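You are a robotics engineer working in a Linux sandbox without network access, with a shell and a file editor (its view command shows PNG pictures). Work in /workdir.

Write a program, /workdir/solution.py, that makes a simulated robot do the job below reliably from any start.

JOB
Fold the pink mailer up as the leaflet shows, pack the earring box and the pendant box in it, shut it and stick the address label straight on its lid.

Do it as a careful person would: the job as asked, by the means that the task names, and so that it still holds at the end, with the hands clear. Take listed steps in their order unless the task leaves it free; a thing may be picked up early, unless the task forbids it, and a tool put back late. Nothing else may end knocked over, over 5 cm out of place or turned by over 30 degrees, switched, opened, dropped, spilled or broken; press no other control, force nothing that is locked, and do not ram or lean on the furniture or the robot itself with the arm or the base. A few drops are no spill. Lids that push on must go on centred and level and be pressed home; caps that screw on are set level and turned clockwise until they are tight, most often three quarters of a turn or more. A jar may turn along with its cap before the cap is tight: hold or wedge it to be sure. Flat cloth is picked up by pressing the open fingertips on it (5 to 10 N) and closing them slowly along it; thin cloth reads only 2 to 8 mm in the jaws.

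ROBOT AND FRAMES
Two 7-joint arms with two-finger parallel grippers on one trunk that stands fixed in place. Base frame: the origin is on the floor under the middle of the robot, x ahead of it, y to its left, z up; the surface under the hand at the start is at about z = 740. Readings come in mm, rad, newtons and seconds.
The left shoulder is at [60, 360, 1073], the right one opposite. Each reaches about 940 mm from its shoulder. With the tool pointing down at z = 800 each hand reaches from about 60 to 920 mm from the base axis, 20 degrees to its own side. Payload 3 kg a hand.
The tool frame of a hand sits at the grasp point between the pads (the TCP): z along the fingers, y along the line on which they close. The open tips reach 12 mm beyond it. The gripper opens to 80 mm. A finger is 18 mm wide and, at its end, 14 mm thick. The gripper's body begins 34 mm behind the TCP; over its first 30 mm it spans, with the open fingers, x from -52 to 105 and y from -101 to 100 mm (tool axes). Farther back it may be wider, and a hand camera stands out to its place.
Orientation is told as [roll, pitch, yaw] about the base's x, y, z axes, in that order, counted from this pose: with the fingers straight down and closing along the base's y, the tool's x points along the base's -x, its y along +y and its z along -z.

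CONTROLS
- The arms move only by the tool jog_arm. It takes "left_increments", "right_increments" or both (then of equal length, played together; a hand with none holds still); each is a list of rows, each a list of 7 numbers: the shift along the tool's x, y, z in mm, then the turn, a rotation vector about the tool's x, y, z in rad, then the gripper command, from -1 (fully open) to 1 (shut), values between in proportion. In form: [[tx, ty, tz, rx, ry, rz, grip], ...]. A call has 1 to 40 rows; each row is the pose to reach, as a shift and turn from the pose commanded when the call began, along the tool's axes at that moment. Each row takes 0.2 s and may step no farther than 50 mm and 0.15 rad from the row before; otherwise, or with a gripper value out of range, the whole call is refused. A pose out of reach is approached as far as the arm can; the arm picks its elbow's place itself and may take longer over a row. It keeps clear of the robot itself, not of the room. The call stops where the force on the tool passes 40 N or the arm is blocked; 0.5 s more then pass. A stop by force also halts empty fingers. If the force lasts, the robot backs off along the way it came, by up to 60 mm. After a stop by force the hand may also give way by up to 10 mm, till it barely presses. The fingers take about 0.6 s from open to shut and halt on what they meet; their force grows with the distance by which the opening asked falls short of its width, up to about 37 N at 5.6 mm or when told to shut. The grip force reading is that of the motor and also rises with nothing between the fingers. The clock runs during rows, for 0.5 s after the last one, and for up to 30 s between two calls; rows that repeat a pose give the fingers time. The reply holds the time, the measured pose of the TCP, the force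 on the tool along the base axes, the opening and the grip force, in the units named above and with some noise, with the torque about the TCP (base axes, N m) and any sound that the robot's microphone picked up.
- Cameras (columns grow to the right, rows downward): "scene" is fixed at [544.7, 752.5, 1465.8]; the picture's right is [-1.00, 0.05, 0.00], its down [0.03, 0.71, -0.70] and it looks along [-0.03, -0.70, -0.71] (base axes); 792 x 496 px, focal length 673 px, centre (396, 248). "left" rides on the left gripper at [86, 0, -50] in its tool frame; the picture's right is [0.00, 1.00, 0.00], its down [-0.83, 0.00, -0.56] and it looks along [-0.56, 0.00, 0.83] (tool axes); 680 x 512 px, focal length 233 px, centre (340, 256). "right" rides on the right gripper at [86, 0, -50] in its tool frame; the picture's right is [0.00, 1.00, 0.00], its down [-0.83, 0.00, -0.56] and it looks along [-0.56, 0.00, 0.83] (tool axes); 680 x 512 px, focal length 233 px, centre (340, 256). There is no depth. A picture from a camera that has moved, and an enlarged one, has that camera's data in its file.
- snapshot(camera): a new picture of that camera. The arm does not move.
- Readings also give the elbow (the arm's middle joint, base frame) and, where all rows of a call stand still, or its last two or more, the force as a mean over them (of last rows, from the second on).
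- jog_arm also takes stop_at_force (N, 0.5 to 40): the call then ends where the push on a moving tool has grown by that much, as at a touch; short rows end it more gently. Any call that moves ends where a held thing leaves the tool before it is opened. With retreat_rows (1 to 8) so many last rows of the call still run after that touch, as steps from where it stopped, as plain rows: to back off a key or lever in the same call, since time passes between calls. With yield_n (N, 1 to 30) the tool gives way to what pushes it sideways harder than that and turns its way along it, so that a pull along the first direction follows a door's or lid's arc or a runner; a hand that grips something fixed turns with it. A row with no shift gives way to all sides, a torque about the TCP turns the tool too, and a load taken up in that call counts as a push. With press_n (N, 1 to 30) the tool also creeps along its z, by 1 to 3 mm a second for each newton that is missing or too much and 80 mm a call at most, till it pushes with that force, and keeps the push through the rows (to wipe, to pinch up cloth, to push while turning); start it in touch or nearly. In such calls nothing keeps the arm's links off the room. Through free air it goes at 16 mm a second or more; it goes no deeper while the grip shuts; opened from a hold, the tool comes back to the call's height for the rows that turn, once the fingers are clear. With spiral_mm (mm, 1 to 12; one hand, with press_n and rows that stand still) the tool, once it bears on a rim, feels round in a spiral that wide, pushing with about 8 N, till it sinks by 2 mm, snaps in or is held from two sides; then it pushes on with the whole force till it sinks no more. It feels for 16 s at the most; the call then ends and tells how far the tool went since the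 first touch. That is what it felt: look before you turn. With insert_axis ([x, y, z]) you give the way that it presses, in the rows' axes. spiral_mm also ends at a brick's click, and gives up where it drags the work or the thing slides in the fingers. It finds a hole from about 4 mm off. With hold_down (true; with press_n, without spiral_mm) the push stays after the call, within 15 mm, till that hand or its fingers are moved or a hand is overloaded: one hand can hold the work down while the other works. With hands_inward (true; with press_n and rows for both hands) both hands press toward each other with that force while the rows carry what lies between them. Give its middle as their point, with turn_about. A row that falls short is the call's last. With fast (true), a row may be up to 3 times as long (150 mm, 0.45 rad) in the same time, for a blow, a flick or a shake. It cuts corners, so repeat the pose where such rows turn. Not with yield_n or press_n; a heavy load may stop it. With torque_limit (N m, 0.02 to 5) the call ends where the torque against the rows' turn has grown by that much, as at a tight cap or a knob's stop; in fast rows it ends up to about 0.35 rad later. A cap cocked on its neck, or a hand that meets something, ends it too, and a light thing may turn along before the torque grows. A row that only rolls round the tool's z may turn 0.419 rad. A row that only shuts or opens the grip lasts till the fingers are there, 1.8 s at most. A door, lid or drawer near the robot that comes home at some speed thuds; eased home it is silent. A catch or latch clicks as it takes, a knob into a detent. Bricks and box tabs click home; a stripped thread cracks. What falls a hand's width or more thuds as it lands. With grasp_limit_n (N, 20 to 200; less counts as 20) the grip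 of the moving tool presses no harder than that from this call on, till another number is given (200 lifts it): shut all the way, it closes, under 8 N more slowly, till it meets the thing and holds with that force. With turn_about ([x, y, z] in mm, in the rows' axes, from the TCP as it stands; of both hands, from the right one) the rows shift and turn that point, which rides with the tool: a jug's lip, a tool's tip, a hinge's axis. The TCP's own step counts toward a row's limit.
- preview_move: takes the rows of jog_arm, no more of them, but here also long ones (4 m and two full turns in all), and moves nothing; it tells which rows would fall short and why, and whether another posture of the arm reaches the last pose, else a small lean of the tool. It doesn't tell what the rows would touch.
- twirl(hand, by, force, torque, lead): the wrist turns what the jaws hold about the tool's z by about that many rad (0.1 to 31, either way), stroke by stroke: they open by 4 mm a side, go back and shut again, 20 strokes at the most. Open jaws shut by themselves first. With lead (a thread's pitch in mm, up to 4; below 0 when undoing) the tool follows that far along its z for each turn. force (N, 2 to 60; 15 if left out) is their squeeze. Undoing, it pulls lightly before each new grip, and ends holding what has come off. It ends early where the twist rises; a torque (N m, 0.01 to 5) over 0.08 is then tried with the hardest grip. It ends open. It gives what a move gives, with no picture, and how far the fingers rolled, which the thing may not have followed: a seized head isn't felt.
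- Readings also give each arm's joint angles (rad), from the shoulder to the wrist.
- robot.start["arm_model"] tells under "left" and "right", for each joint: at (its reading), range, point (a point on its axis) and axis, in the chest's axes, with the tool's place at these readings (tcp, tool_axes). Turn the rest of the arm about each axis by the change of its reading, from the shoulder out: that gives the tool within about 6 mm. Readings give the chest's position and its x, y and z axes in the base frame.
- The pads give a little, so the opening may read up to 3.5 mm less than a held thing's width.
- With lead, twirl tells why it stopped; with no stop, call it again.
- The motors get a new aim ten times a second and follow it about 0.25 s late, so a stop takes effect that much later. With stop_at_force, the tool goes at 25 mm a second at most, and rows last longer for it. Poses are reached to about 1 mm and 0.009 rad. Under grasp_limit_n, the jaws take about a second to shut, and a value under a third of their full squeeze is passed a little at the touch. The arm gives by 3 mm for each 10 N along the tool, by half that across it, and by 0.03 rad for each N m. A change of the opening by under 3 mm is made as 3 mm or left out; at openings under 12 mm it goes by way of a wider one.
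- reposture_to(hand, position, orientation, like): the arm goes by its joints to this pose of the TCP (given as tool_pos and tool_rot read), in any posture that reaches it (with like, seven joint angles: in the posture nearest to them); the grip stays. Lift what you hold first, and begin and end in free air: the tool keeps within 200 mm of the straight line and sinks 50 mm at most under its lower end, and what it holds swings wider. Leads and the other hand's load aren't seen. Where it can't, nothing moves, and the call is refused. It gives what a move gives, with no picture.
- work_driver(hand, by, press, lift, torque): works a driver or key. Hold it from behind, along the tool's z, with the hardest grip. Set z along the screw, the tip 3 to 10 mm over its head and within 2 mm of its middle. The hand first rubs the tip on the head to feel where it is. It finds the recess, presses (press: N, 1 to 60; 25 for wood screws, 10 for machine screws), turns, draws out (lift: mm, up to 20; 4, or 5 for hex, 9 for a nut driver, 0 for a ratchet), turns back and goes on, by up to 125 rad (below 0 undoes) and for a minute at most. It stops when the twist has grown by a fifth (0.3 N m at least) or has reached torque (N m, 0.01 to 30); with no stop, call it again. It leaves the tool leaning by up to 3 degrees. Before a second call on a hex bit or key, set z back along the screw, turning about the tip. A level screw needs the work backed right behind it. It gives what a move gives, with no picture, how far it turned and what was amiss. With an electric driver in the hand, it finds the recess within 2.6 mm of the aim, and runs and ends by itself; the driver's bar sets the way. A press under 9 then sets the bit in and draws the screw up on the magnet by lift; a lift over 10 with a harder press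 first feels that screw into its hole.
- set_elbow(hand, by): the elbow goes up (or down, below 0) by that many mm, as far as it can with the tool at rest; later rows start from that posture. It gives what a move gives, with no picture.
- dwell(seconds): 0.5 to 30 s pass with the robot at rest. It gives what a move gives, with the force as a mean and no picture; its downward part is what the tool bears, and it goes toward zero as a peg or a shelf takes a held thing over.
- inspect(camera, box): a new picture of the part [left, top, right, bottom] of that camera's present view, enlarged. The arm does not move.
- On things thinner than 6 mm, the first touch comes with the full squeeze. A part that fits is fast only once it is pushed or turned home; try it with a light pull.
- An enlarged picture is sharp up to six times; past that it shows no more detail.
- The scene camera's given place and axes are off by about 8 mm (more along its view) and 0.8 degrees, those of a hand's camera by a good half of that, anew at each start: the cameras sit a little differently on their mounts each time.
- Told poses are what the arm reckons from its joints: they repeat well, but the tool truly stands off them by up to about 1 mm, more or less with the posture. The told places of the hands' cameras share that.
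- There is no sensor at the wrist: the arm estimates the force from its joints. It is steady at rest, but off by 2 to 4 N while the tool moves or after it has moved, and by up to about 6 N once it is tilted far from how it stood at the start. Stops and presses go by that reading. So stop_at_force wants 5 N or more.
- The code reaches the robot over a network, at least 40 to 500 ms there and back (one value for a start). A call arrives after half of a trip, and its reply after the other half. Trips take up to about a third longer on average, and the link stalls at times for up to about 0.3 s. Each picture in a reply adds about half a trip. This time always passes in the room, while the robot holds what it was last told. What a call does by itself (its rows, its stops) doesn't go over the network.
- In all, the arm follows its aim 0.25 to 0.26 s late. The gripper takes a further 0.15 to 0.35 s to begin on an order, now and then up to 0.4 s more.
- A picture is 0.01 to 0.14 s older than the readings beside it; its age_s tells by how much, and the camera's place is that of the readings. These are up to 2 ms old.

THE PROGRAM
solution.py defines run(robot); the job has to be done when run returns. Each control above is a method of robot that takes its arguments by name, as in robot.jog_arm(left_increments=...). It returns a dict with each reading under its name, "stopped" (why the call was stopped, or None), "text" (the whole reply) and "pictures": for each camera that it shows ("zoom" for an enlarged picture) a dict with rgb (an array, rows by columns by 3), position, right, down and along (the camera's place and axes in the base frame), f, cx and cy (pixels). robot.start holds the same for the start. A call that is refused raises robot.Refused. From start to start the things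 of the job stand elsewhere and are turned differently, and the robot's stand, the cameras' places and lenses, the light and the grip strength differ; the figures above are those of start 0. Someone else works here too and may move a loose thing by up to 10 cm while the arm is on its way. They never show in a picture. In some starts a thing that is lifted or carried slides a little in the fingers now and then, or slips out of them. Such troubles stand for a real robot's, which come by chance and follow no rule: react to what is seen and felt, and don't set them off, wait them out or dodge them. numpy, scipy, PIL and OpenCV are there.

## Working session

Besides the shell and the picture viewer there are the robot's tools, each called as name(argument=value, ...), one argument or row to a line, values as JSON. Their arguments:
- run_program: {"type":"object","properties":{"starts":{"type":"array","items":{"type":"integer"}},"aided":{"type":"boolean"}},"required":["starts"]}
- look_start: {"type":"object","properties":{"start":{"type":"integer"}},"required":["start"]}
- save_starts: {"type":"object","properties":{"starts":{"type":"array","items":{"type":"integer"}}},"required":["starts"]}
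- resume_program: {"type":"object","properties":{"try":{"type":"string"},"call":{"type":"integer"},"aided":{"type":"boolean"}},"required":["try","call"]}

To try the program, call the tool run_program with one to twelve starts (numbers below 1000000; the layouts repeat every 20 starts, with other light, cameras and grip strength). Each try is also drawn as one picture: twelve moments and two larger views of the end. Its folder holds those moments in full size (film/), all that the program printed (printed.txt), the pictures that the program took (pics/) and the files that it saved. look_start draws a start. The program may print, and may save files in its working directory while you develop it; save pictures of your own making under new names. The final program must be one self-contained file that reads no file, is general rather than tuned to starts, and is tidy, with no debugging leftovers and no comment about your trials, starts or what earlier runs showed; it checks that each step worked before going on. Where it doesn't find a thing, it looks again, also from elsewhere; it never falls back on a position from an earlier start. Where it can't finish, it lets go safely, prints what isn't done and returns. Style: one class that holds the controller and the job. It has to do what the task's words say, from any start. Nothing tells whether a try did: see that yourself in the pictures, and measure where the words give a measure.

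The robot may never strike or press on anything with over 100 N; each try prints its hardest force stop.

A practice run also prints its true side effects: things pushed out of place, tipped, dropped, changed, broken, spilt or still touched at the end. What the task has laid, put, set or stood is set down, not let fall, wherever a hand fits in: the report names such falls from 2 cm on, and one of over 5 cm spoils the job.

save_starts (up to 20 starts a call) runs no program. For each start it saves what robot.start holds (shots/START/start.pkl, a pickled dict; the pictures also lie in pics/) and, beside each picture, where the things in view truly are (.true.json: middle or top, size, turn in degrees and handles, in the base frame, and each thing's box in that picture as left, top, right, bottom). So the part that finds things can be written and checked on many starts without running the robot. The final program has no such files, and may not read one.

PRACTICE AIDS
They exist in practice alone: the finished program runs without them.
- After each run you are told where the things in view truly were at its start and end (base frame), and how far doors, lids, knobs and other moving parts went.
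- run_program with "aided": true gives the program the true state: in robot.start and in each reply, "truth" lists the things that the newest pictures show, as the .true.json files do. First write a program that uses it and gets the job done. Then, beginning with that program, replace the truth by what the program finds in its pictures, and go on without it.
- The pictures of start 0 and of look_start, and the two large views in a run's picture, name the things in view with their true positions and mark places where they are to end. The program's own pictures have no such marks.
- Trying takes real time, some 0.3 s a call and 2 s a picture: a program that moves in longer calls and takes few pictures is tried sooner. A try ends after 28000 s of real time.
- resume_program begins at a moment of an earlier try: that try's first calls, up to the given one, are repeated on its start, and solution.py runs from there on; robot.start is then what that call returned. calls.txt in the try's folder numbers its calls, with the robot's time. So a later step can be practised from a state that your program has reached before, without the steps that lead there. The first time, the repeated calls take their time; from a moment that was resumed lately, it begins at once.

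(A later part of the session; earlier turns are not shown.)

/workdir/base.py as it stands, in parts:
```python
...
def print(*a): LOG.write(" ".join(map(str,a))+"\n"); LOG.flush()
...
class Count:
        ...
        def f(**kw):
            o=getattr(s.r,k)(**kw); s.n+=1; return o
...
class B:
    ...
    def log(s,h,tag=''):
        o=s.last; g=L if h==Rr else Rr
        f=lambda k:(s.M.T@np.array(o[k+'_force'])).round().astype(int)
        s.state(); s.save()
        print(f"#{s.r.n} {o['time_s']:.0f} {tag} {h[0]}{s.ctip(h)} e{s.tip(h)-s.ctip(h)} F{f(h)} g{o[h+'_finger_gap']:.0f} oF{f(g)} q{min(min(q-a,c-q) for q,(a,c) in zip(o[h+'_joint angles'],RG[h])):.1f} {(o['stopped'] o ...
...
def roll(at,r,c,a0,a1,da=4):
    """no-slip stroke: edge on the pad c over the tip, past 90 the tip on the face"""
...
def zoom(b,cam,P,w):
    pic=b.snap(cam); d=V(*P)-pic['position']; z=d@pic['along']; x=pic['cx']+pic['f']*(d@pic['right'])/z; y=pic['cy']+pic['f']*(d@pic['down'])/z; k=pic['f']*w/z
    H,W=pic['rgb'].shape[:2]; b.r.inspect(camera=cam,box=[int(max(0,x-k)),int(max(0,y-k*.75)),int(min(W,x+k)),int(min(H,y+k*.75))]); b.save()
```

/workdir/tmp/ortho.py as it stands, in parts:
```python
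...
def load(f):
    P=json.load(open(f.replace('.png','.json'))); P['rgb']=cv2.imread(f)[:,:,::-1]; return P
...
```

run_program(
  starts=[0,3,6,10,12],
  aided=true,
)

```text
start 0: the program ran to its end; ended at 45 s after 30 calls; force stops 0; side effects: none; picture: runs/056_start0/film.png
truly, at the start (base frame, mm): pink mailer middle [499.0, -15.0, 741.0], turned -111.0 degrees; earring box middle [484.0, 326.0, 760.0], turned -101.0 degrees; pink mailer inside top [503.0, -16.0, 743.0], turned -111.0 degrees; pendant box middle [592.0, 306.0, 760.0], turned -101.0 degrees; address label middle [504.0, -295.0, 815.0], turned -115.0 degrees; order board middle [543.0, 315.0, 745.0], turned -101.0 degrees; label feeder middle [543.0, -313.0, 777.0], turned -115.0 degrees; pink mailer right inner wall middle [436.0, -185.0, 741.0], turned to 0.0 degrees (shut 90.0, open 0.0); pink mailer right wall top middle [447.0, -153.0, 741.0], turned to 0.0 degrees (shut 90.0, open 0.0); pink mailer right outer wall middle [459.0, -122.0, 741.0], turned to -0.0 degrees (shut 90.0, open 0.0); pink mailer right back ear middle [541.0, -141.0, 741.0], turned to 0.0 degrees (shut 90.0, open 0.0); pink mailer left inner wall middle [563.0, 155.0, 741.0], turned to 0.0 degrees (shut 90.0, open 0.0); pink mailer right front ear middle [385.0, -83.0, 741.0], turned to -0.0 degrees (shut 90.0, open 0.0); pink mailer right lid wing middle [623.0, -162.0, 741.0], turned to 0.0 degrees (shut 90.0, open 0.0); pink mailer left wall top middle [551.0, 124.0, 741.0], turned to 0.0 degrees (shut 90.0, open 0.0); pink mailer back wall middle [579.0, -45.0, 741.0], turned to -0.0 degrees (shut 90.0, open 0.0)
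truly, at the end (base frame, mm): pink mailer middle [499.0, -15.0, 741.0], turned -111.0 degrees; earring box middle [484.0, 326.0, 760.0], turned -101.0 degrees; pink mailer inside top [503.0, -16.0, 743.0], turned -111.0 degrees; pendant box middle [592.0, 306.0, 760.0], turned -101.0 degrees; address label middle [504.0, -295.0, 815.0], turned -115.0 degrees; label feeder middle [543.0, -313.0, 777.0], turned -115.0 degrees; order board middle [543.0, 315.0, 745.0], turned -101.0 degrees; pink mailer right inner wall middle [436.0, -185.0, 741.0], turned to 0.0 degrees (shut 90.0, open 0.0); pink mailer right wall top middle [447.0, -153.0, 741.0], turned to 0.0 degrees (shut 90.0, open 0.0); pink mailer left inner wall middle [563.0, 155.0, 741.0], turned to 0.0 degrees (shut 90.0, open 0.0); pink mailer right back ear middle [541.0, -141.0, 741.0], turned to 0.0 degrees (shut 90.0, open 0.0); pink mailer right outer wall middle [459.0, -122.0, 741.0], turned to -0.0 degrees (shut 90.0, open 0.0); pink mailer left wall top middle [551.0, 124.0, 741.0], turned to 0.0 degrees (shut 90.0, open 0.0); pink mailer left front ear middle [458.0, 111.0, 741.0], turned to -0.0 degrees (shut 90.0, open 0.0); pink mailer right lid wing middle [623.0, -162.0, 741.0], turned to 0.0 degrees (shut 90.0, open 0.0); pink mailer left outer wall middle [539.0, 92.0, 741.0], turned to -0.0 degrees (shut 90.0, open 0.0)
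truly, parts that move: pink mailer right inner wall turns from 90 (shut) to 0 (open) degrees: 0 at the start, 0 to 0 on the way, 0 at the end; pink mailer right wall top turns from 90 (shut) to 0 (open) degrees: 0 at the start, 0 to 0 on the way, 0 at the end; pink mailer right outer wall turns from 90 (shut) to 0 (open) degrees: -0 at the start, -0 to -0 on the way, -0 at the end; pink mailer right back ear turns from 90 (shut) to 0 (open) degrees: 0 at the start, 0 to 0 on the way, 0 at the end; pink mailer left inner wall turns from 90 (shut) to 0 (open) degrees: 0 at the start, 0 to 0 on the way, 0 at the end; pink mailer right front ear turns from 90 (shut) to 0 (open) degrees: -0 at the start, -0 to -0 on the way, -0 at the end; pink mailer right lid wing turns from 90 (shut) to 0 (open) degrees: 0 at the start, 0 to 0 on the way, 0 at the end; pink mailer left wall top turns from 90 (shut) to 0 (open) degrees: 0 at the start, 0 to 0 on the way, 0 at the end

start 3: the program ran to its end; ended at 42 s after 30 calls; force stops 0; side effects: none; picture: runs/056_start3/film.png
truly, at the start (base frame, mm): pink mailer middle [493.0, -17.0, 741.0], turned -85.0 degrees; earring box middle [504.0, 319.0, 760.0], turned -72.0 degrees; pink mailer inside top [497.0, -17.0, 743.0], turned -85.0 degrees; pendant box middle [609.0, 353.0, 760.0], turned -72.0 degrees; address label middle [529.0, -309.0, 815.0], turned -62.0 degrees; pink mailer right back ear middle [585.0, -113.0, 741.0], turned to 0.0 degrees (shut 90.0, open 0.0); label feeder middle [567.0, -289.0, 777.0], turned -62.0 degrees; pink mailer right lid wing middle [669.0, -95.0, 741.0], turned to 0.0 degrees (shut 90.0, open 0.0); order board middle [561.0, 338.0, 745.0], turned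 -72.0 degrees; pink mailer right wall top middle [507.0, -165.0, 741.0], turned to 0.0 degrees (shut 90.0, open 0.0); pink mailer right outer wall middle [504.0, -131.0, 741.0], turned to -0.0 degrees (shut 90.0, open 0.0); pink mailer right inner wall middle [510.0, -198.0, 741.0], turned to 0.0 degrees (shut 90.0, open 0.0); pink mailer back wall middle [577.0, -9.0, 741.0], turned to -0.0 degrees (shut 90.0, open 0.0); pink mailer left inner wall middle [475.0, 163.0, 741.0], turned to 0.0 degrees (shut 90.0, open 0.0); pink mailer lid middle [659.0, -1.0, 741.0], turned to -0.0 degrees (shut 90.0, open 0.0); pink mailer left wall top middle [479.0, 130.0, 741.0], turned to 0.0 degrees (shut 90.0, open 0.0)
truly, at the end (base frame, mm): pink mailer middle [493.0, -17.0, 741.0], turned -85.0 degrees; earring box middle [504.0, 319.0, 760.0], turned -72.0 degrees; pink mailer inside top [497.0, -17.0, 743.0], turned -85.0 degrees; pendant box middle [609.0, 353.0, 760.0], turned -72.0 degrees; address label middle [529.0, -309.0, 815.0], turned -62.0 degrees; label feeder middle [567.0, -289.0, 777.0], turned -62.0 degrees; order board middle [561.0, 338.0, 745.0], turned -72.0 degrees; pink mailer right inner wall middle [510.0, -198.0, 741.0], turned to 0.0 degrees (shut 90.0, open 0.0); pink mailer left inner wall middle [475.0, 163.0, 741.0], turned to 0.0 degrees (shut 90.0, open 0.0); pink mailer right wall top middle [507.0, -165.0, 741.0], turned to 0.0 degrees (shut 90.0, open 0.0); pink mailer left wall top middle [479.0, 130.0, 741.0], turned to 0.0 degrees (shut 90.0, open 0.0); pink mailer right outer wall middle [504.0, -131.0, 741.0], turned to -0.0 degrees (shut 90.0, open 0.0); pink mailer right front ear middle [420.0, -129.0, 741.0], turned to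 -0.0 degrees (shut 90.0, open 0.0); pink mailer left outer wall middle [482.0, 96.0, 741.0], turned to -0.0 degrees (shut 90.0, open 0.0); pink mailer right back ear middle [585.0, -113.0, 741.0], turned to 0.0 degrees (shut 90.0, open 0.0); pink mailer left back ear middle [565.0, 94.0, 741.0], turned to 0.0 degrees (shut 90.0, open 0.0)
truly, parts that move: pink mailer right back ear turns from 90 (shut) to 0 (open) degrees: 0 at the start, 0 to 0 on the way, 0 at the end; pink mailer right lid wing turns from 90 (shut) to 0 (open) degrees: 0 at the start, 0 to 0 on the way, 0 at the end; pink mailer right wall top turns from 90 (shut) to 0 (open) degrees: 0 at the start, 0 to 0 on the way, 0 at the end; pink mailer right outer wall turns from 90 (shut) to 0 (open) degrees: -0 at the start, -0 to -0 on the way, -0 at the end; pink mailer right inner wall turns from 90 (shut) to 0 (open) degrees: 0 at the start, 0 to 0 on the way, 0 at the end; pink mailer back wall turns from 90 (shut) to 0 (open) degrees: -0 at the start, -0 to -0 on the way, -0 at the end; pink mailer left inner wall turns from 90 (shut) to 0 (open) degrees: 0 at the start, 0 to 0 on the way, 0 at the end; pink mailer lid turns from 90 (shut) to 0 (open) degrees: -0 at the start, -0 to -0 on the way, -0 at the end

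start 6: the program ran to its end; ended at 43 s after 30 calls; force stops 0; side effects: none; picture: runs/056_start6/film.png
truly, at the start (base frame, mm): pink mailer middle [486.0, 5.0, 741.0], turned -65.0 degrees; earring box middle [491.0, 308.0, 760.0], turned -66.0 degrees; pink mailer inside top [490.0, 6.0, 743.0], turned -65.0 degrees; pendant box middle [591.0, 353.0, 760.0], turned -66.0 degrees; address label middle [487.0, -319.0, 815.0], turned -79.0 degrees; order board middle [546.0, 332.0, 745.0], turned -66.0 degrees; pink mailer left inner wall middle [410.0, 169.0, 741.0], turned to 0.0 degrees (shut 90.0, open 0.0); pink mailer left wall top middle [424.0, 139.0, 741.0], turned to 0.0 degrees (shut 90.0, open 0.0); pink mailer left back ear middle [518.0, 134.0, 741.0], turned to 0.0 degrees (shut 90.0, open 0.0); pink mailer left outer wall middle [438.0, 108.0, 741.0], turned to -0.0 degrees (shut 90.0, open 0.0); pink mailer left lid wing middle [599.0, 160.0, 741.0], turned to 0.0 degrees (shut 90.0, open 0.0); pink mailer right wall top middle [548.0, -130.0, 741.0], turned to 0.0 degrees (shut 90.0, open 0.0); pink mailer right outer wall middle [534.0, -99.0, 741.0], turned to -0.0 degrees (shut 90.0, open 0.0); pink mailer right inner wall middle [562.0, -160.0, 741.0], turned to 0.0 degrees (shut 90.0, open 0.0); pink mailer right front ear middle [454.0, -124.0, 741.0], turned to -0.0 degrees (shut 90.0, open 0.0); label feeder middle [529.0, -311.0, 777.0], turned -79.0 degrees
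truly, at the end (base frame, mm): pink mailer middle [486.0, 5.0, 741.0], turned -65.0 degrees; earring box middle [491.0, 308.0, 760.0], turned -66.0 degrees; pink mailer inside top [490.0, 6.0, 743.0], turned -65.0 degrees; pendant box middle [591.0, 353.0, 760.0], turned -66.0 degrees; address label middle [487.0, -319.0, 815.0], turned -79.0 degrees; label feeder middle [529.0, -311.0, 777.0], turned -79.0 degrees; order board middle [546.0, 332.0, 745.0], turned -66.0 degrees; pink mailer left inner wall middle [410.0, 169.0, 741.0], turned to 0.0 degrees (shut 90.0, open 0.0); pink mailer right inner wall middle [562.0, -160.0, 741.0], turned to 0.0 degrees (shut 90.0, open 0.0); pink mailer left wall top middle [424.0, 139.0, 741.0], turned to 0.0 degrees (shut 90.0, open 0.0); pink mailer left back ear middle [518.0, 134.0, 741.0], turned to 0.0 degrees (shut 90.0, open 0.0); pink mailer right front ear middle [454.0, -124.0, 741.0], turned to -0.0 degrees (shut 90.0, open 0.0); pink mailer left lid wing middle [599.0, 160.0, 741.0], turned to 0.0 degrees (shut 90.0, open 0.0); pink mailer right wall top middle [548.0, -130.0, 741.0], turned to 0.0 degrees (shut 90.0, open 0.0); pink mailer left outer wall middle [438.0, 108.0, 741.0], turned to -0.0 degrees (shut 90.0, open 0.0); pink mailer right outer wall middle [534.0, -99.0, 741.0], turned to -0.0 degrees (shut 90.0, open 0.0)
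truly, parts that move: pink mailer left inner wall turns from 90 (shut) to 0 (open) degrees: 0 at the start, 0 to 0 on the way, 0 at the end; pink mailer left wall top turns from 90 (shut) to 0 (open) degrees: 0 at the start, 0 to 0 on the way, 0 at the end; pink mailer left back ear turns from 90 (shut) to 0 (open) degrees: 0 at the start, 0 to 0 on the way, 0 at the end; pink mailer left outer wall turns from 90 (shut) to 0 (open) degrees: -0 at the start, -0 to -0 on the way, -0 at the end; pink mailer left lid wing turns from 90 (shut) to 0 (open) degrees: 0 at the start, 0 to 0 on the way, 0 at the end; pink mailer right wall top turns from 90 (shut) to 0 (open) degrees: 0 at the start, 0 to 0 on the way, 0 at the end; pink mailer right outer wall turns from 90 (shut) to 0 (open) degrees: -0 at the start, -0 to -0 on the way, -0 at the end; pink mailer right inner wall turns from 90 (shut) to 0 (open) degrees: 0 at the start, 0 to 0 on the way, 0 at the end

start 10: the program ran to its end; ended at 44 s after 30 calls; force stops 0; side effects: none; picture: runs/056_start10/film.png
truly, at the start (base frame, mm): pink mailer middle [487.0, -14.0, 741.0], turned -85.0 degrees; earring box middle [505.0, 306.0, 760.0], turned -78.0 degrees; pink mailer inside top [491.0, -14.0, 743.0], turned -85.0 degrees; pendant box middle [613.0, 329.0, 760.0], turned -78.0 degrees; address label middle [524.0, -294.0, 815.0], turned -103.0 degrees; pink mailer right wall top middle [500.0, -161.0, 741.0], turned to 0.0 degrees (shut 90.0, open 0.0); pink mailer right outer wall middle [497.0, -127.0, 741.0], turned to -0.0 degrees (shut 90.0, open 0.0); pink mailer right back ear middle [579.0, -110.0, 741.0], turned to 0.0 degrees (shut 90.0, open 0.0); pink mailer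 right inner wall middle [503.0, -194.0, 741.0], turned to 0.0 degrees (shut 90.0, open 0.0); label feeder middle [566.0, -303.0, 777.0], turned -103.0 degrees; pink mailer right front ear middle [413.0, -124.0, 741.0], turned to -0.0 degrees (shut 90.0, open 0.0); pink mailer right lid wing middle [663.0, -94.0, 741.0], turned to 0.0 degrees (shut 90.0, open 0.0); pink mailer back wall middle [572.0, -7.0, 741.0], turned to -0.0 degrees (shut 90.0, open 0.0); pink mailer lid middle [654.0, 0.0, 741.0], turned to -0.0 degrees (shut 90.0, open 0.0); pink mailer front wall middle [404.0, -21.0, 741.0], turned to 0.0 degrees (shut 90.0, open 0.0); order board middle [564.0, 319.0, 745.0], turned -78.0 degrees
truly, at the end (base frame, mm): pink mailer middle [487.0, -14.0, 741.0], turned -85.0 degrees; earring box middle [505.0, 306.0, 760.0], turned -78.0 degrees; pink mailer inside top [491.0, -14.0, 743.0], turned -85.0 degrees; pendant box middle [613.0, 329.0, 760.0], turned -78.0 degrees; address label middle [524.0, -294.0, 815.0], turned -103.0 degrees; label feeder middle [566.0, -303.0, 777.0], turned -103.0 degrees; order board middle [564.0, 319.0, 745.0], turned -78.0 degrees; pink mailer right inner wall middle [503.0, -194.0, 741.0], turned to 0.0 degrees (shut 90.0, open 0.0); pink mailer left inner wall middle [472.0, 167.0, 741.0], turned to 0.0 degrees (shut 90.0, open 0.0); pink mailer right wall top middle [500.0, -161.0, 741.0], turned to 0.0 degrees (shut 90.0, open 0.0); pink mailer left wall top middle [475.0, 133.0, 741.0], turned to 0.0 degrees (shut 90.0, open 0.0); pink mailer right outer wall middle [497.0, -127.0, 741.0], turned to -0.0 degrees (shut 90.0, open 0.0); pink mailer right front ear middle [413.0, -124.0, 741.0], turned to -0.0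 degrees (shut 90.0, open 0.0); pink mailer left outer wall middle [478.0, 100.0, 741.0], turned to -0.0 degrees (shut 90.0, open 0.0); pink mailer right back ear middle [579.0, -110.0, 741.0], turned to 0.0 degrees (shut 90.0, open 0.0); pink mailer left back ear middle [562.0, 96.0, 741.0], turned to 0.0 degrees (shut 90.0, open 0.0)
truly, parts that move: pink mailer right wall top turns from 90 (shut) to 0 (open) degrees: 0 at the start, 0 to 0 on the way, 0 at the end; pink mailer right outer wall turns from 90 (shut) to 0 (open) degrees: -0 at the start, -0 to -0 on the way, -0 at the end; pink mailer right back ear turns from 90 (shut) to 0 (open) degrees: 0 at the start, 0 to 0 on the way, 0 at the end; pink mailer right inner wall turns from 90 (shut) to 0 (open) degrees: 0 at the start, 0 to 0 on the way, 0 at the end; pink mailer right front ear turns from 90 (shut) to 0 (open) degrees: -0 at the start, -0 to -0 on the way, -0 at the end; pink mailer right lid wing turns from 90 (shut) to 0 (open) degrees: 0 at the start, 0 to 0 on the way, 0 at the end; pink mailer back wall turns from 90 (shut) to 0 (open) degrees: -0 at the start, -0 to -0 on the way, -0 at the end; pink mailer lid turns from 90 (shut) to 0 (open) degrees: -0 at the start, -0 to -0 on the way, -0 at the end

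start 12: the program ran to its end; ended at 41 s after 30 calls; force stops 0; side effects: none; picture: runs/056_start12/film.png
truly, at the start (base frame, mm): pink mailer middle [473.0, -28.0, 741.0], turned -69.0 degrees; earring box middle [534.0, 352.0, 760.0], turned -114.0 degrees; pink mailer inside top [477.0, -26.0, 743.0], turned -69.0 degrees; pendant box middle [635.0, 307.0, 760.0], turned -114.0 degrees; address label middle [558.0, -312.0, 815.0], turned -65.0 degrees; pink mailer right outer wall middle [514.0, -134.0, 741.0], turned to -0.0 degrees (shut 90.0, open 0.0); pink mailer right wall top middle [526.0, -166.0, 741.0], turned to 0.0 degrees (shut 90.0, open 0.0); pink mailer right inner wall middle [538.0, -197.0, 741.0], turned to 0.0 degrees (shut 90.0, open 0.0); order board middle [589.0, 328.0, 745.0], turned -114.0 degrees; pink mailer right front ear middle [433.0, -154.0, 741.0], turned to -0.0 degrees (shut 90.0, open 0.0); pink mailer right back ear middle [588.0, -94.0, 741.0], turned to 0.0 degrees (shut 90.0, open 0.0); label feeder middle [597.0, -294.0, 777.0], turned -65.0 degrees; pink mailer front wall middle [394.0, -58.0, 741.0], turned to 0.0 degrees (shut 90.0, open 0.0); pink mailer back wall middle [552.0, 3.0, 741.0], turned to -0.0 degrees (shut 90.0, open 0.0); pink mailer right lid wing middle [663.0, -55.0, 741.0], turned to 0.0 degrees (shut 90.0, open 0.0); pink mailer left lid wing middle [595.0, 121.0, 741.0], turned to 0.0 degrees (shut 90.0, open 0.0)
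truly, at the end (base frame, mm): pink mailer middle [473.0, -28.0, 741.0], turned -69.0 degrees; earring box middle [534.0, 352.0, 760.0], turned -114.0 degrees; pink mailer inside top [477.0, -26.0, 743.0], turned -69.0 degrees; pendant box middle [635.0, 307.0, 760.0], turned -114.0 degrees; address label middle [558.0, -312.0, 815.0], turned -65.0 degrees; label feeder middle [597.0, -294.0, 777.0], turned -65.0 degrees; order board middle [589.0, 328.0, 745.0], turned -114.0 degrees; pink mailer right inner wall middle [538.0, -197.0, 741.0], turned to 0.0 degrees (shut 90.0, open 0.0); pink mailer right wall top middle [526.0, -166.0, 741.0], turned to 0.0 degrees (shut 90.0, open 0.0); pink mailer right front ear middle [433.0, -154.0, 741.0], turned to -0.0 degrees (shut 90.0, open 0.0); pink mailer right outer wall middle [514.0, -134.0, 741.0], turned to -0.0 degrees (shut 90.0, open 0.0); pink mailer left inner wall middle [408.0, 141.0, 741.0], turned to 0.0 degrees (shut 90.0, open 0.0); pink mailer left wall top middle [420.0, 110.0, 741.0], turned to 0.0 degrees (shut 90.0, open 0.0); pink mailer left back ear middle [513.0, 99.0, 741.0], turned to 0.0 degrees (shut 90.0, open 0.0); pink mailer left lid wing middle [595.0, 121.0, 741.0], turned to 0.0 degrees (shut 90.0, open 0.0); pink mailer left outer wall middle [432.0, 79.0, 741.0], turned to -0.0 degrees (shut 90.0, open 0.0)
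truly, parts that move: pink mailer right outer wall turns from 90 (shut) to 0 (open) degrees: -0 at the start, -0 to -0 on the way, -0 at the end; pink mailer right wall top turns from 90 (shut) to 0 (open) degrees: 0 at the start, 0 to 0 on the way, 0 at the end; pink mailer right inner wall turns from 90 (shut) to 0 (open) degrees: 0 at the start, 0 to 0 on the way, 0 at the end; pink mailer right front ear turns from 90 (shut) to 0 (open) degrees: -0 at the start, -0 to -0 on the way, -0 at the end; pink mailer right back ear turns from 90 (shut) to 0 (open) degrees: 0 at the start, 0 to 0 on the way, 0 at the end; pink mailer front wall turns from 90 (shut) to 0 (open) degrees: 0 at the start, 0 to 0 on the way, 0 at the end; pink mailer back wall turns from 90 (shut) to 0 (open) degrees: -0 at the start, -0 to -0 on the way, -0 at the end; pink mailer right lid wing turns from 90 (shut) to 0 (open) degrees: 0 at the start, 0 to 0 on the way, 0 at the end
```

```bash
cd /workdir && cat tmp/mont.py && python - <<'E'
import pickle,cv2,numpy as np
ims=[]
for s in (0,3,6,10,12):
    v=pickle.load(open(f'runs/056_start{s}/views.pkl','rb'))
    ims.append(np.hstack([cv2.resize(x['pic']['rgb'],None,fx=.5,fy=.5,interpolation=cv2.INTER_AREA) for x in v[:5]]))
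cv2.imwrite('tmp/m.png',np.vstack(ims)[...,::-1])
E
```

```text
import sys,cv2,numpy as np
def mont(files,out,cols,scale=1.0,labels=None):
    ims=[]
    for i,f in enumerate(files):
        im=cv2.imread(f) if isinstance(f,str) else f
        im=cv2.resize(im,None,fx=scale,fy=scale,interpolation=cv2.INTER_AREA if scale<1 else cv2.INTER_CUBIC)
        lab=labels[i] if labels else (f.split('/')[-1] if isinstance(f,str) else str(i))
        cv2.putText(im,lab,(3,14),0,0.5,(0,255,255),1)
        ims.append(im)
    h=max(i.shape[0] for i in ims);w=max(i.shape[1] for i in ims)
    rows=(len(ims)+cols-1)//cols
    M=np.zeros((rows*h,cols*w,3),np.uint8)
    for k,im in enumerate(ims):
        M[k//cols*h:k//cols*h+im.shape[0],k%cols*w:k%cols*w+im.shape[1]]=im
    cv2.imwrite(out,M)
if __name__=='__main__':
    mont(sys.argv[4:],sys.argv[1],int(sys.argv[2]),float(sys.argv[3]))
```

View /workdir/tmp/m.png

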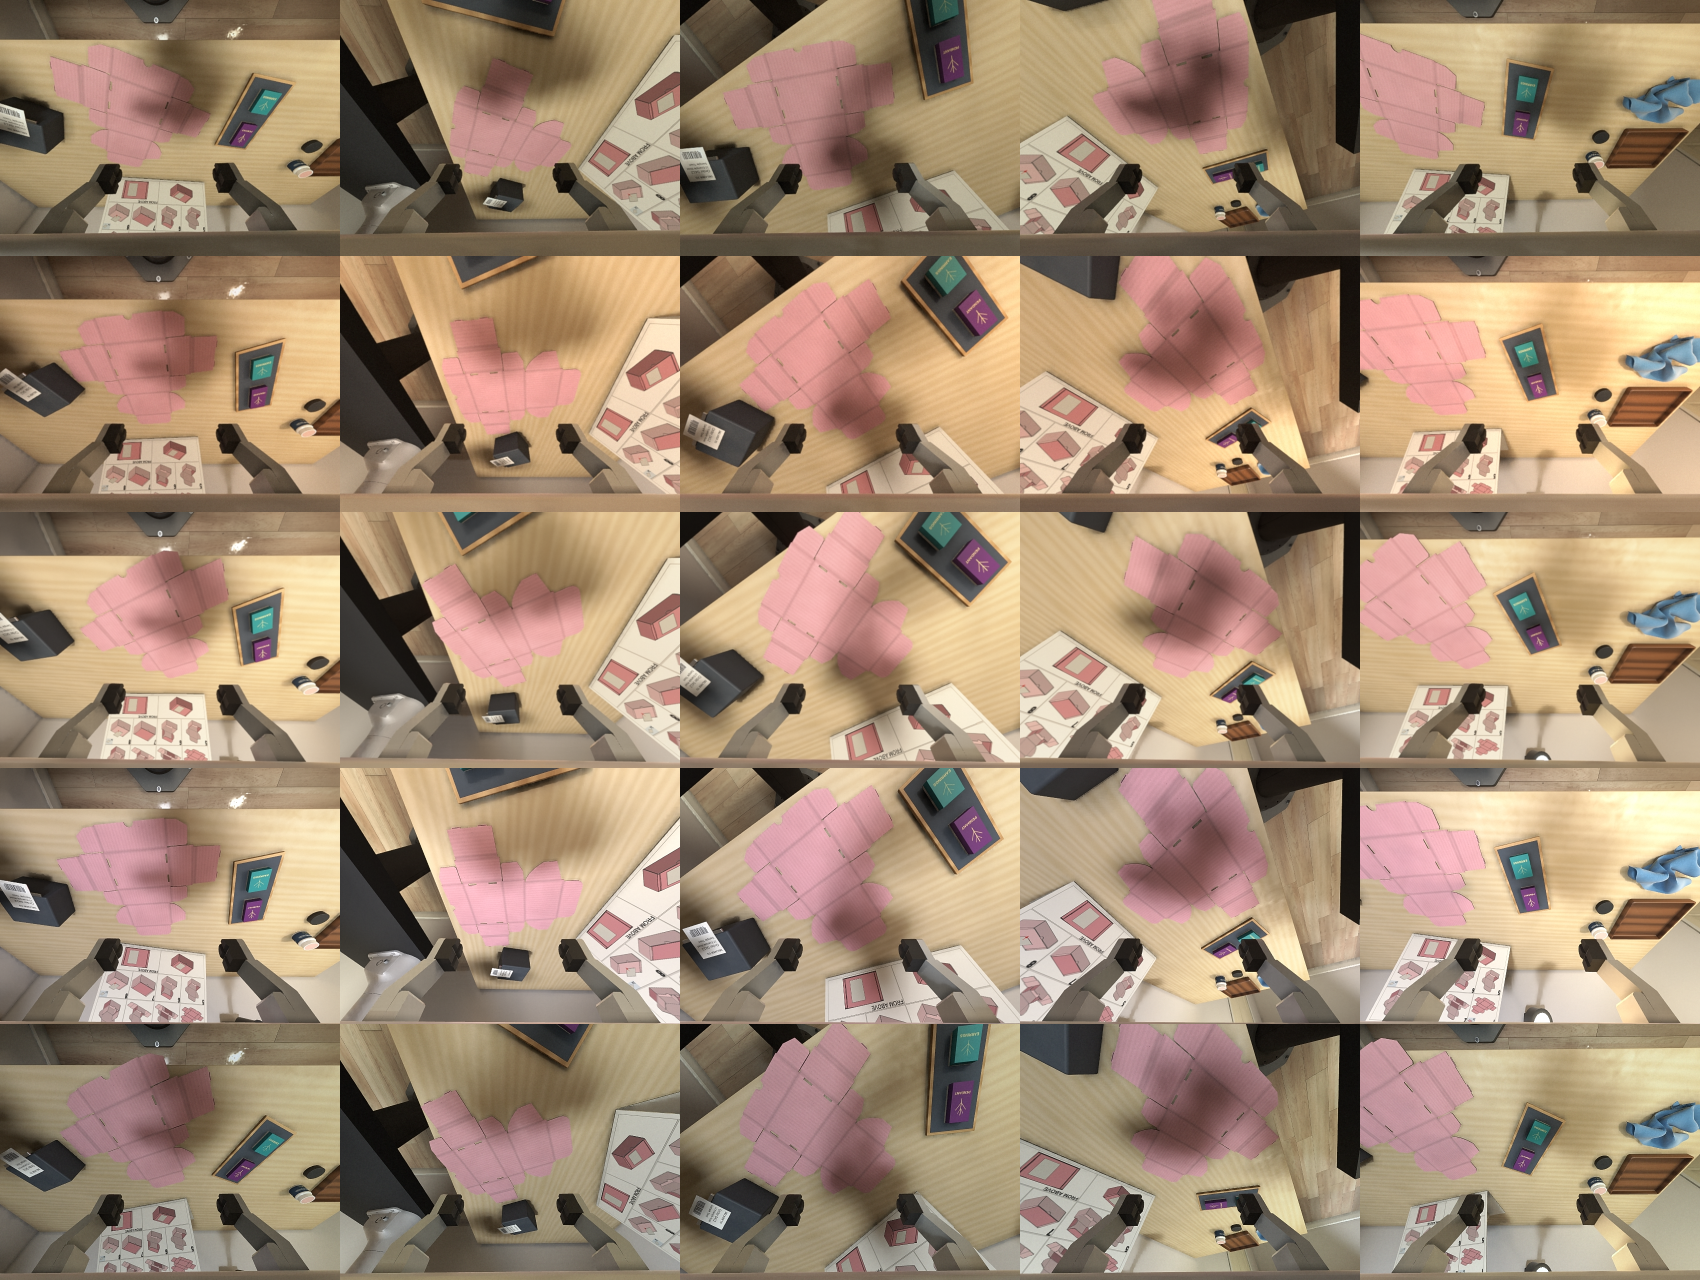

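```bash
cd /workdir && python - <<'E'
import pickle,cv2,numpy as np
ims=[]
for s in (0,3,10,12):
    v=pickle.load(open(f'runs/056_start{s}/views.pkl','rb'))
    row=[]
    for x in (v[0],v[3],v[7]):
        l=np.log(x['pic']['rgb'].astype(np.float32)+8); p=l@np.float32([1,-1.5,.5])
        row.append(cv2.applyColorMap(np.clip((p+.3)*255/1.0,0,255).astype(np.uint8),cv2.COLORMAP_TURBO))
    ims.append(np.hstack(row))
M=np.vstack(ims); M[:20,:510]=cv2.applyColorMap(np.tile(np.arange(510)//2,(20,1)).astype(np.uint8),cv2.COLORMAP_TURBO)
cv2.imwrite('tmp/m.png',cv2.resize(M,None,fx=.7,fy=.7,interpolation=cv2.INTER_AREA))
E
```

```text
(no output)
```

View /workdir/tmp/m.png

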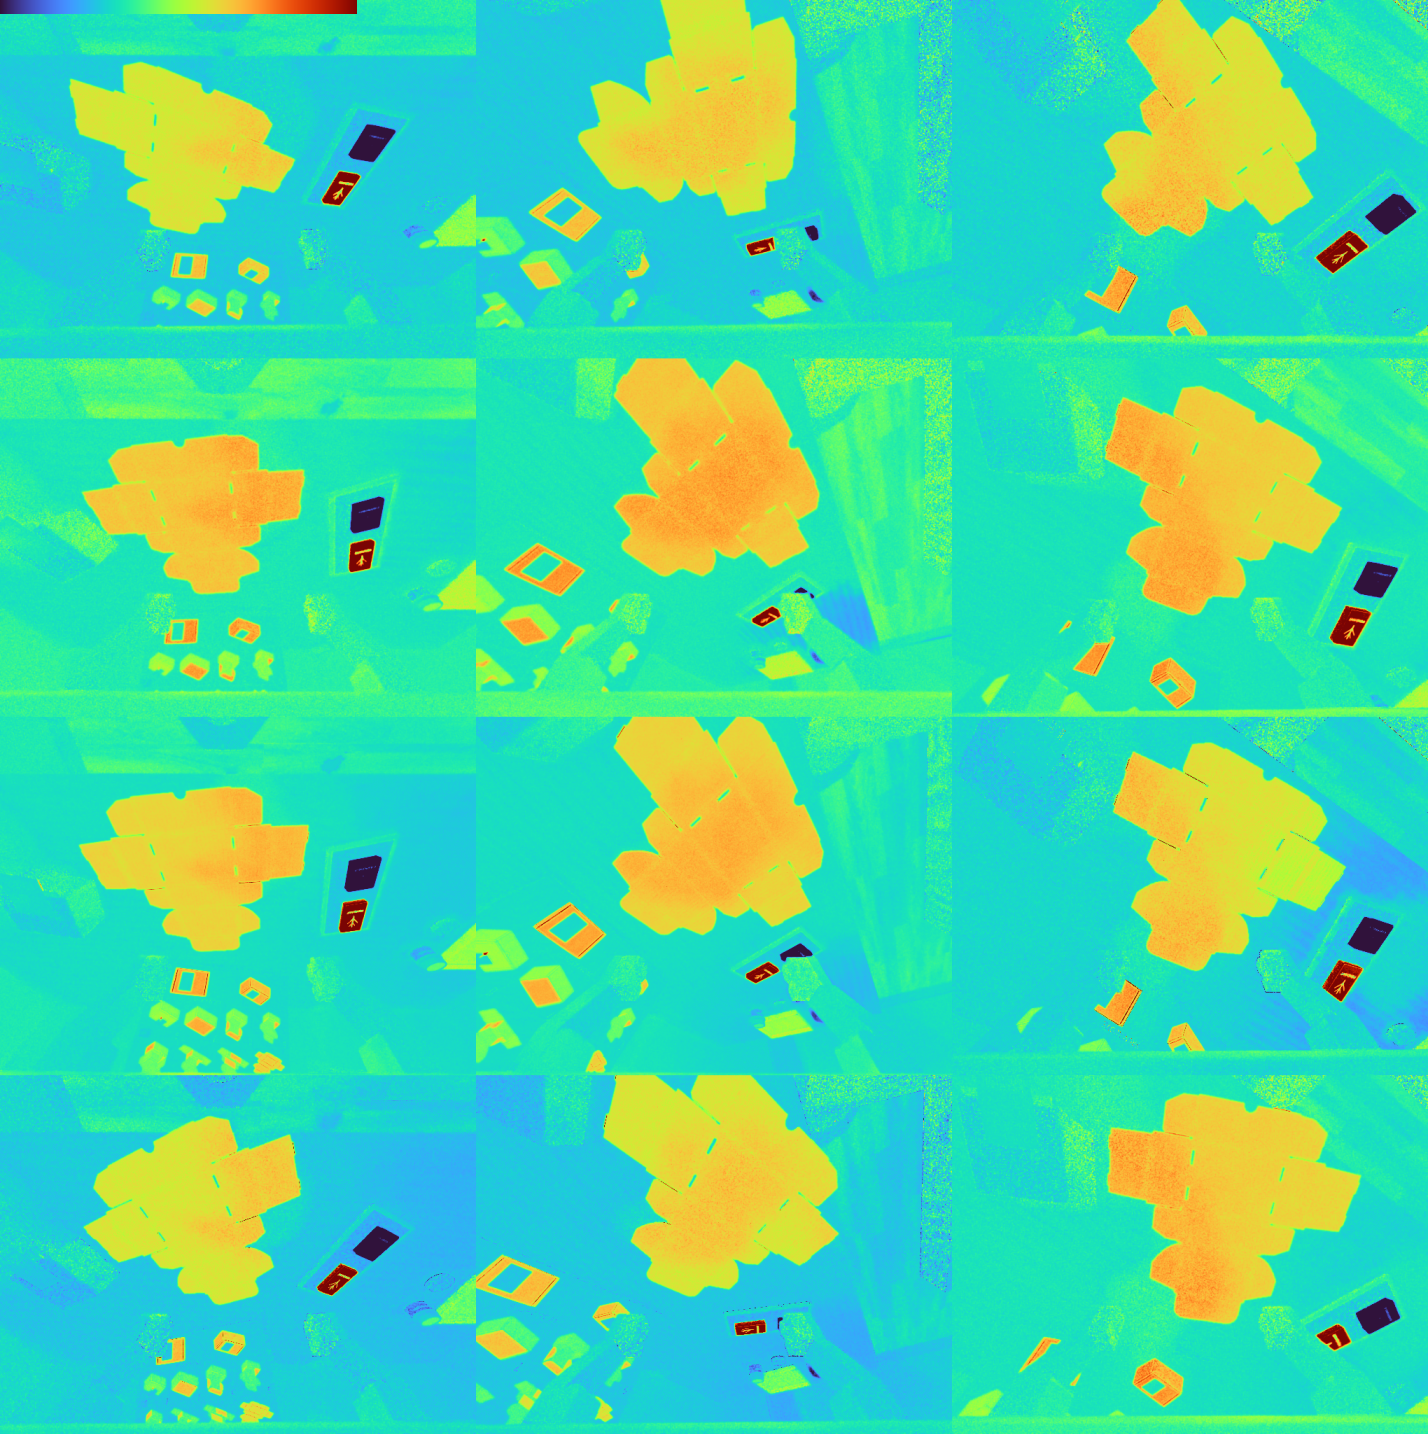

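```bash
cd /workdir && cat > vis.py <<'E'
import numpy as np, cv2, pickle, json, time
from scipy.spatial.transform import Rotation as Rot
np.set_printoptions(suppress=True,precision=2,linewidth=200)
V=lambda *a: np.array(a,float)
def rod(a,deg): return Rot.from_rotvec(V(*a)*np.radians(deg)).as_matrix()
rect=lambda a,b,c,d:[(a,c),(b,c),(b,d),(a,d)]
EAR=[(80,58),(130,58),(130,100),(105,112.5),(80,115)]; WING=[(73,120),(90,124),(105,136),(125,166),(125,199),(73,218)]
def make():
    P=dict(base=(None,(0,0),(0,0),rect(-83,83,-54.4,54.4)),fw=('base',(0,-54.4),(-1,0),rect(-80,80,-116,-54.4)),bw=('base',(0,54.4),(1,0),rect(-80,80,54.4,116)),
      l=('bw',(0,116),(1,0),rect(-73,73,116,221)),tf=('l',(0,221),(1,0),[(-68,221),(68,221),(68,258),(50,275),(-50,275),(-68,258)]))
    for k,sg in(('r',1),('l',-1)):
        ax=(0,-sg); f=lambda Q,fb=1:[(x*sg,y*fb) for x,y in Q]
        P[k+'fe']=('fw',(80*sg,0),ax,f(EAR,-1)); P[k+'be']=('bw',(80*sg,0),ax,f(EAR)); P[k+'lw']=('l',(73*sg,0),ax,f(WING))
        P[k+'ow']=('base',(83*sg,0),ax,f(rect(83,144,-56,56))); P[k+'wt']=(k+'ow',(144*sg,0),ax,f(rect(144,150.7,-52,52)))
        P[k+'iw']=(k+'wt',(150.7*sg,0),ax,f([(150.7,-52),(210.2,-49),(210.2,49),(150.7,52)]))
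    return P
PAN=make()
def samples(poly,step=4):
    p=np.array(poly,float); out=[]
    for a,b in zip(p,np.roll(p,-1,0)):
        l=np.linalg.norm(b-a); n=max(1,int(l/step))
        out+=[(*(a+(b-a)*(k+.5)/n),0,*((b-a)/l),0) for k in range(n)]
    return np.array(out)
SAM={k:samples(v[3]) for k,v in PAN.items()}
def place(st):
    T={}
    for k,(par,c,ax,_) in PAN.items():
        if par is None: T[k]=rod((0,0,1),st['yaw']),V(st['x'],st['y'],st.get('z',740)+1.5); continue
        R,p=T[par]; Q=rod((*ax,0),st.get(k,0)); c=V(*c,0); T[k]=R@Q,p+R@(c-Q@c)
    return T
def view(pic,hand):
    l=np.log(pic['rgb'].astype(np.float32)+8)
    return dict(hand=hand,C0=V(*pic['position']),A0=np.c_[pic['right'],pic['down'],pic['along']],f=pic['f'],c=V(pic['cx'],pic['cy'])-OFF,pink=l@np.float32([1,-1.5,.5]),rgb=pic['rgb'],lum=l.mean(2))
OFF=0.5
def mount(v,m): v['C']=v['C0']+v['A0']@m[:3]; v['A']=v['A0']@Rot.from_rotvec(np.radians(m[3:])).as_matrix()
def proj(v,P):
    q=(P-v['C'])@v['A']; return v['c']+v['f']*q[...,:2]/np.maximum(q[...,2:],5)
def ray(v,px,z):
    d=np.c_[(px-v['c'])/v['f'],np.ones(len(px))]@v['A'].T; return v['C']+d*((z-v['C'][2])/d[:,2:])
def prisms(T):
    return [np.array([(x,y,z) for x,y in PAN[k][3] for z in(-1.5,1.5)])@R.T+p for k,(R,p) in T.items()]
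def render(v,solids,k=1):
    h,w=v['pink'].shape; M=np.zeros((h//k,w//k),np.uint8)
    for P in solids:
        q=np.clip((proj(v,P)+.5)/k-.5,-3000,3000); cv2.fillConvexPoly(M,cv2.convexHull((q*16).round().astype(np.int32)),1,8,4)
    return M
def look(M,q): return cv2.remap(M,q[...,0].astype('f'),q[...,1].astype('f'),cv2.INTER_LINEAR,borderMode=cv2.BORDER_REPLICATE)
def outline(v,T):
    M=render(v,prisms(T)).astype('f'); out=[]
    for k,(R,p) in T.items():
        P=SAM[k][:,:3]@R.T+p; t=proj(v,P+SAM[k][:,3:]@R.T)-proj(v,P); q=proj(v,P); L=np.linalg.norm(t,axis=1,keepdims=True)
        n=np.c_[t[:,1],-t[:,0]]/(L+1e-9); d=((proj(v,P+1.5*R[:,2])-q)*n).sum(1)
        for s in(1,-1):
            e=q+s*n*np.abs(d)[:,None]
            m=look(M,e[:,None]+s*n[:,None]*V(-1,2,3.5,5)[None,:,None]); ok=(m[:,0]>.5)&(m[:,1:].max(1)<.5)&(np.abs(e-v['c']*0-V(*M.shape[::-1])/2)<V(*M.shape[::-1])/2-6).all(1)
            out+=[(k,P[i]+1.5*R[:,2]*np.sign(d[i])*s,s*n[i],i) for i in np.nonzero(ok)[0]]
    return out
def edges(v,P,n,W):
    q=proj(v,P); s=np.arange(-W-3,W+3.1,.5); t=np.c_[-n[:,1],n[:,0]]
    pr=np.mean([look(v['pink'],q[:,None]+n[:,None]*s[None,:,None]+t[:,None]*j) for j in(-1,0,1)],0)
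    k=np.r_[np.ones(6),0,-np.ones(6)]/6; g=cv2.filter2D(pr,-1,k[None])[:,6:-6]; s=s[6:-6]
    i=(g*np.exp(-(s/W)**2/2)).argmax(1); r=np.arange(len(q))
    w=pr[r[:,None],i[:,None]+np.arange(13)]; hi,lo=w[:,:3].mean(1),w[:,-3:].mean(1)
    fr=np.clip((w[:,1:-1]-lo[:,None])/np.maximum(hi-lo,.01)[:,None],-.2,1.2).sum(1)*.5-2.75
    ok=(hi-lo>.14)&(i>0)&(i<len(s)-1)
    return q+n*(s[i]+fr)[:,None],ok
def chain(k):
    while PAN[k][0]: yield k; k=PAN[k][0]
def fit(views,st,sig,cal,calsig=None,Ws=(16,10,6,4,3,3),bias=0):
    keys=list(sig); hands=sorted({v['hand'] for v in views}) if calsig is not None else []
    st0=dict(st); st=dict(st); N=len(keys)+6*len(hands)+1
    S=np.r_[[sig[k] for k in keys],np.tile(calsig,len(hands)) if hands else [],.3]
    for W in Ws:
        T=place(st); J=[];r=[];info=[]
        for v in views:
            mount(v,cal[v['hand']]); o=outline(v,T)
            if not o: continue
            P=np.array([x[1] for x in o]); n=np.array([x[2] for x in o]); e,ok=edges(v,P,n,W)
            q=(P-v['C'])@v['A']; gc=np.c_[n,-(n*q[:,:2]).sum(1)/q[:,2]]*v['f']/q[:,2:]; g=gc@v['A'].T
            j=np.zeros((len(P),N)); j[:,-1]=1
            for c,k in enumerate(keys):
                if k in'xyz': j[:,c]=g[:,'xyz'.index(k)]
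                else:
                    R,p=T['base' if k=='yaw' else k]; a=R@(V(0,0,1) if k=='yaw' else V(*PAN[k][2],0)); h=p if k=='yaw' else p+R@V(*PAN[k][1],0)
                    j[:,c]=(np.cross(a,P-h)*g).sum(1)*np.pi/180*[k=='yaw' or k in chain(x[0]) for x in o]
            if hands: c=len(keys)+6*hands.index(v['hand']); j[:,c:c+3]=-gc; j[:,c+3:c+6]=np.cross(gc,q)*np.pi/180
            res=((e-proj(v,P))*n).sum(1)-bias; J.append(j[ok]); r.append(res[ok]); info+=[(v,x,rr,np.linalg.norm(gg),k_) for x,rr,gg,k_ in zip(o,res,g,ok)]
        J=np.vstack(J); r=np.concatenate(r); x0=np.r_[[st[k]-st0[k] for k in keys],*[cal[h] for h in hands],bias]; d=np.zeros(N)
        for it in range(4):
            w=1/(1+((r-J@d)/max(.5,W/6))**2)**(1 if it<2 else 2)/1.0**2
            H=J.T@(J*w[:,None])+np.diag(1/S**2); d=np.linalg.solve(H,J.T@(w*r)-x0/S**2)
        for k,x in zip(keys,d): st[k]+=x
        for i,h in enumerate(hands): cal[h]=cal[h]+d[len(keys)+6*i:][:6]
        bias+=d[-1]
    r=r-J@d
    return st,dict(n=len(r),tot=len(info),good=(np.abs(r)<1).sum()/len(info),med=np.median(np.abs(r)),bias=bias,sd=np.sqrt(np.diag(np.linalg.inv(H))),info=info)
E
cat > /tmp/k.py <<'E'
from vis import *
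for s in (0,3,6,10,12):
    D=pickle.load(open(f'runs/056_start{s}/views.pkl','rb')); t=D[0]['truth']['pink mailer']
    for sel in ([0,1,2,3],[0,1,3],[0,1],[1,3]):
        vs=[view(D[i+j]['pic'],D[i+j]['h']) for i in sel for j in(0,5)]
        cal=dict(left=np.zeros(6),right=np.zeros(6)); t0=time.time()
        st,o=fit(vs,dict(x=t['centre'][0],y=t['centre'][1],yaw=t['yaw']),dict(x=50,y=50,yaw=20),cal,V(5,5,5,.6,.6,.6))
        print(s,sel,V(st['x'],st['y'],st['yaw'])-V(*t['centre'][:2],t['yaw']),cal['left'],cal['right'],'good %.2f med %.2f b %.2f %.1fs'%(o['good'],o['med'],o['bias'],time.time()-t0))
print(o['sd'])
E
./k
```

```text
0 [0, 1, 2, 3] [-0.01 -0.78  0.56] [ 0.87  2.91 -1.22  0.19  0.54  0.34] [ 0.85 -0.21  0.39 -0.08 -0.2   0.22] good 0.78 med 0.34 b -0.37 0.5s
0 [0, 1, 3] [-0.21 -0.78  0.53] [ 1.32  2.43 -1.72  0.13  0.47  0.38] [ 0.2   0.02 -0.16 -0.03 -0.09  0.29] good 0.80 med 0.32 b -0.29 0.4s
0 [0, 1] [-0.15 -0.95  0.5 ] [ 2.08  2.59 -1.67  0.12  0.36  0.38] [ 0.26 -0.48 -0.13 -0.11 -0.12  0.32] good 0.80 med 0.32 b -0.27 0.2s
0 [1, 3] [-0.26 -0.66  0.45] [ 1.67  4.07 -1.91  0.33  0.4   0.38] [-0.47  0.57 -0.23  0.05 -0.02  0.41] good 0.81 med 0.31 b -0.21 0.2s
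3 [0, 1, 2, 3] [-0.03  0.44  0.55] [-0.75  0.43 -2.46  0.72 -0.06  0.02] [ 4.63 -2.43  1.58  0.03 -0.04  0.54] good 0.79 med 0.32 b -0.38 0.5s
3 [0, 1, 3] [-0.15  0.33  0.59] [-0.07  0.77 -2.97  0.78 -0.16 -0.07] [ 4.26 -2.55  1.25  0.02  0.02  0.52] good 0.81 med 0.31 b -0.31 0.4s
3 [0, 1] [0.46 0.22 0.85] [-0.25  0.16 -2.81  0.68 -0.06 -0.31] [ 1.55 -2.09  1.9  -0.01  0.35  0.37] good 0.82 med 0.30 b -0.26 0.2s
3 [1, 3] [-0.19  0.15  0.64] [ 0.19  0.99 -3.18  0.81 -0.2  -0.15] [ 3.68 -1.44  1.27  0.16  0.1   0.54] good 0.82 med 0.30 b -0.25 0.2s
6 [0, 1, 2, 3] [ 0.36 -0.63 -0.13] [ 0.39 -4.11 -0.54  0.27 -0.62 -0.48] [ 1.59 -0.45  6.88  0.49 -0.08 -0.02] good 0.77 med 0.36 b -0.36 0.5s
6 [0, 1, 3] [ 0.28 -0.69 -0.09] [ 0.37 -4.13 -0.94  0.26 -0.6  -0.52] [ 0.96 -1.06  6.77  0.41  0.   -0.02] good 0.79 med 0.35 b -0.31 0.4s
6 [0, 1] [ 0.59 -0.59  0.04] [ 0.47 -4.98 -0.5   0.14 -0.57 -0.66] [-0.3   0.23  6.84  0.52  0.15 -0.08] good 0.80 med 0.32 b -0.31 0.2s
6 [1, 3] [ 0.14 -0.92  0.03] [ 1.   -4.12 -1.33  0.26 -0.66 -0.67] [ 0.94  0.15  6.6   0.55  0.03 -0.1 ] good 0.79 med 0.37 b -0.25 0.2s
10 [0, 1, 2, 3] [ 0.2   1.16 -0.6 ] [ 0.64 -0.45  3.81  0.45 -0.37  0.27] [-1.24 -0.15 -1.27  0.01  0.08  0.46] good 0.78 med 0.39 b -0.16 0.5s
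10 [0, 1, 3] [ 0.18  1.3  -0.71] [ 2.38  0.16  4.02  0.52 -0.62  0.26] [-0.82 -0.89 -1.52 -0.07  0.02  0.51] good 0.79 med 0.37 b -0.17 0.4s
10 [0, 1] [ 0.45  1.18 -0.71] [ 2.48 -0.38  4.91  0.43 -0.65  0.23] [-2.11 -0.42 -1.47 -0.02  0.14  0.56] good 0.80 med 0.33 b -0.22 0.2s
10 [1, 3] [ 0.04  1.74 -0.99] [ 3.84  0.07  4.23  0.55 -0.89  0.45] [-0.32  1.08 -1.48  0.22 -0.09  0.81] good 0.80 med 0.31 b -0.18 0.2s
12 [0, 1, 2, 3] [ 0.53 -0.45  0.37] [-0.71 -1.39  2.6   0.16  0.33  0.09] [-1.61  2.09  5.43 -0.4   0.5  -0.48] good 0.76 med 0.38 b -0.47 0.5s
12 [0, 1, 3] [ 0.48 -0.55  0.5 ] [-1.9  -1.41  2.25  0.16  0.5   0.01] [-2.45  2.06  4.91 -0.38  0.65 -0.53] good 0.77 med 0.35 b -0.42 0.3s
12 [0, 1] [ 0.66 -0.32  0.66] [-0.5  -2.7   2.12  0.02  0.37 -0.24] [-3.71  2.85  4.49 -0.36  0.81 -0.66] good 0.80 med 0.34 b -0.27 0.2s
12 [1, 3] [ 0.44 -0.76  0.5 ] [-0.27 -1.29  2.44  0.16  0.31 -0.06] [-2.75  3.54  4.78 -0.22  0.7  -0.47] good 0.78 med 0.34 b -0.37 0.2s
[0.12 0.23 0.13 0.66 0.53 0.3  0.08 0.1  0.12 0.59 0.66 0.34 0.1  0.09 0.12 0.08]
```

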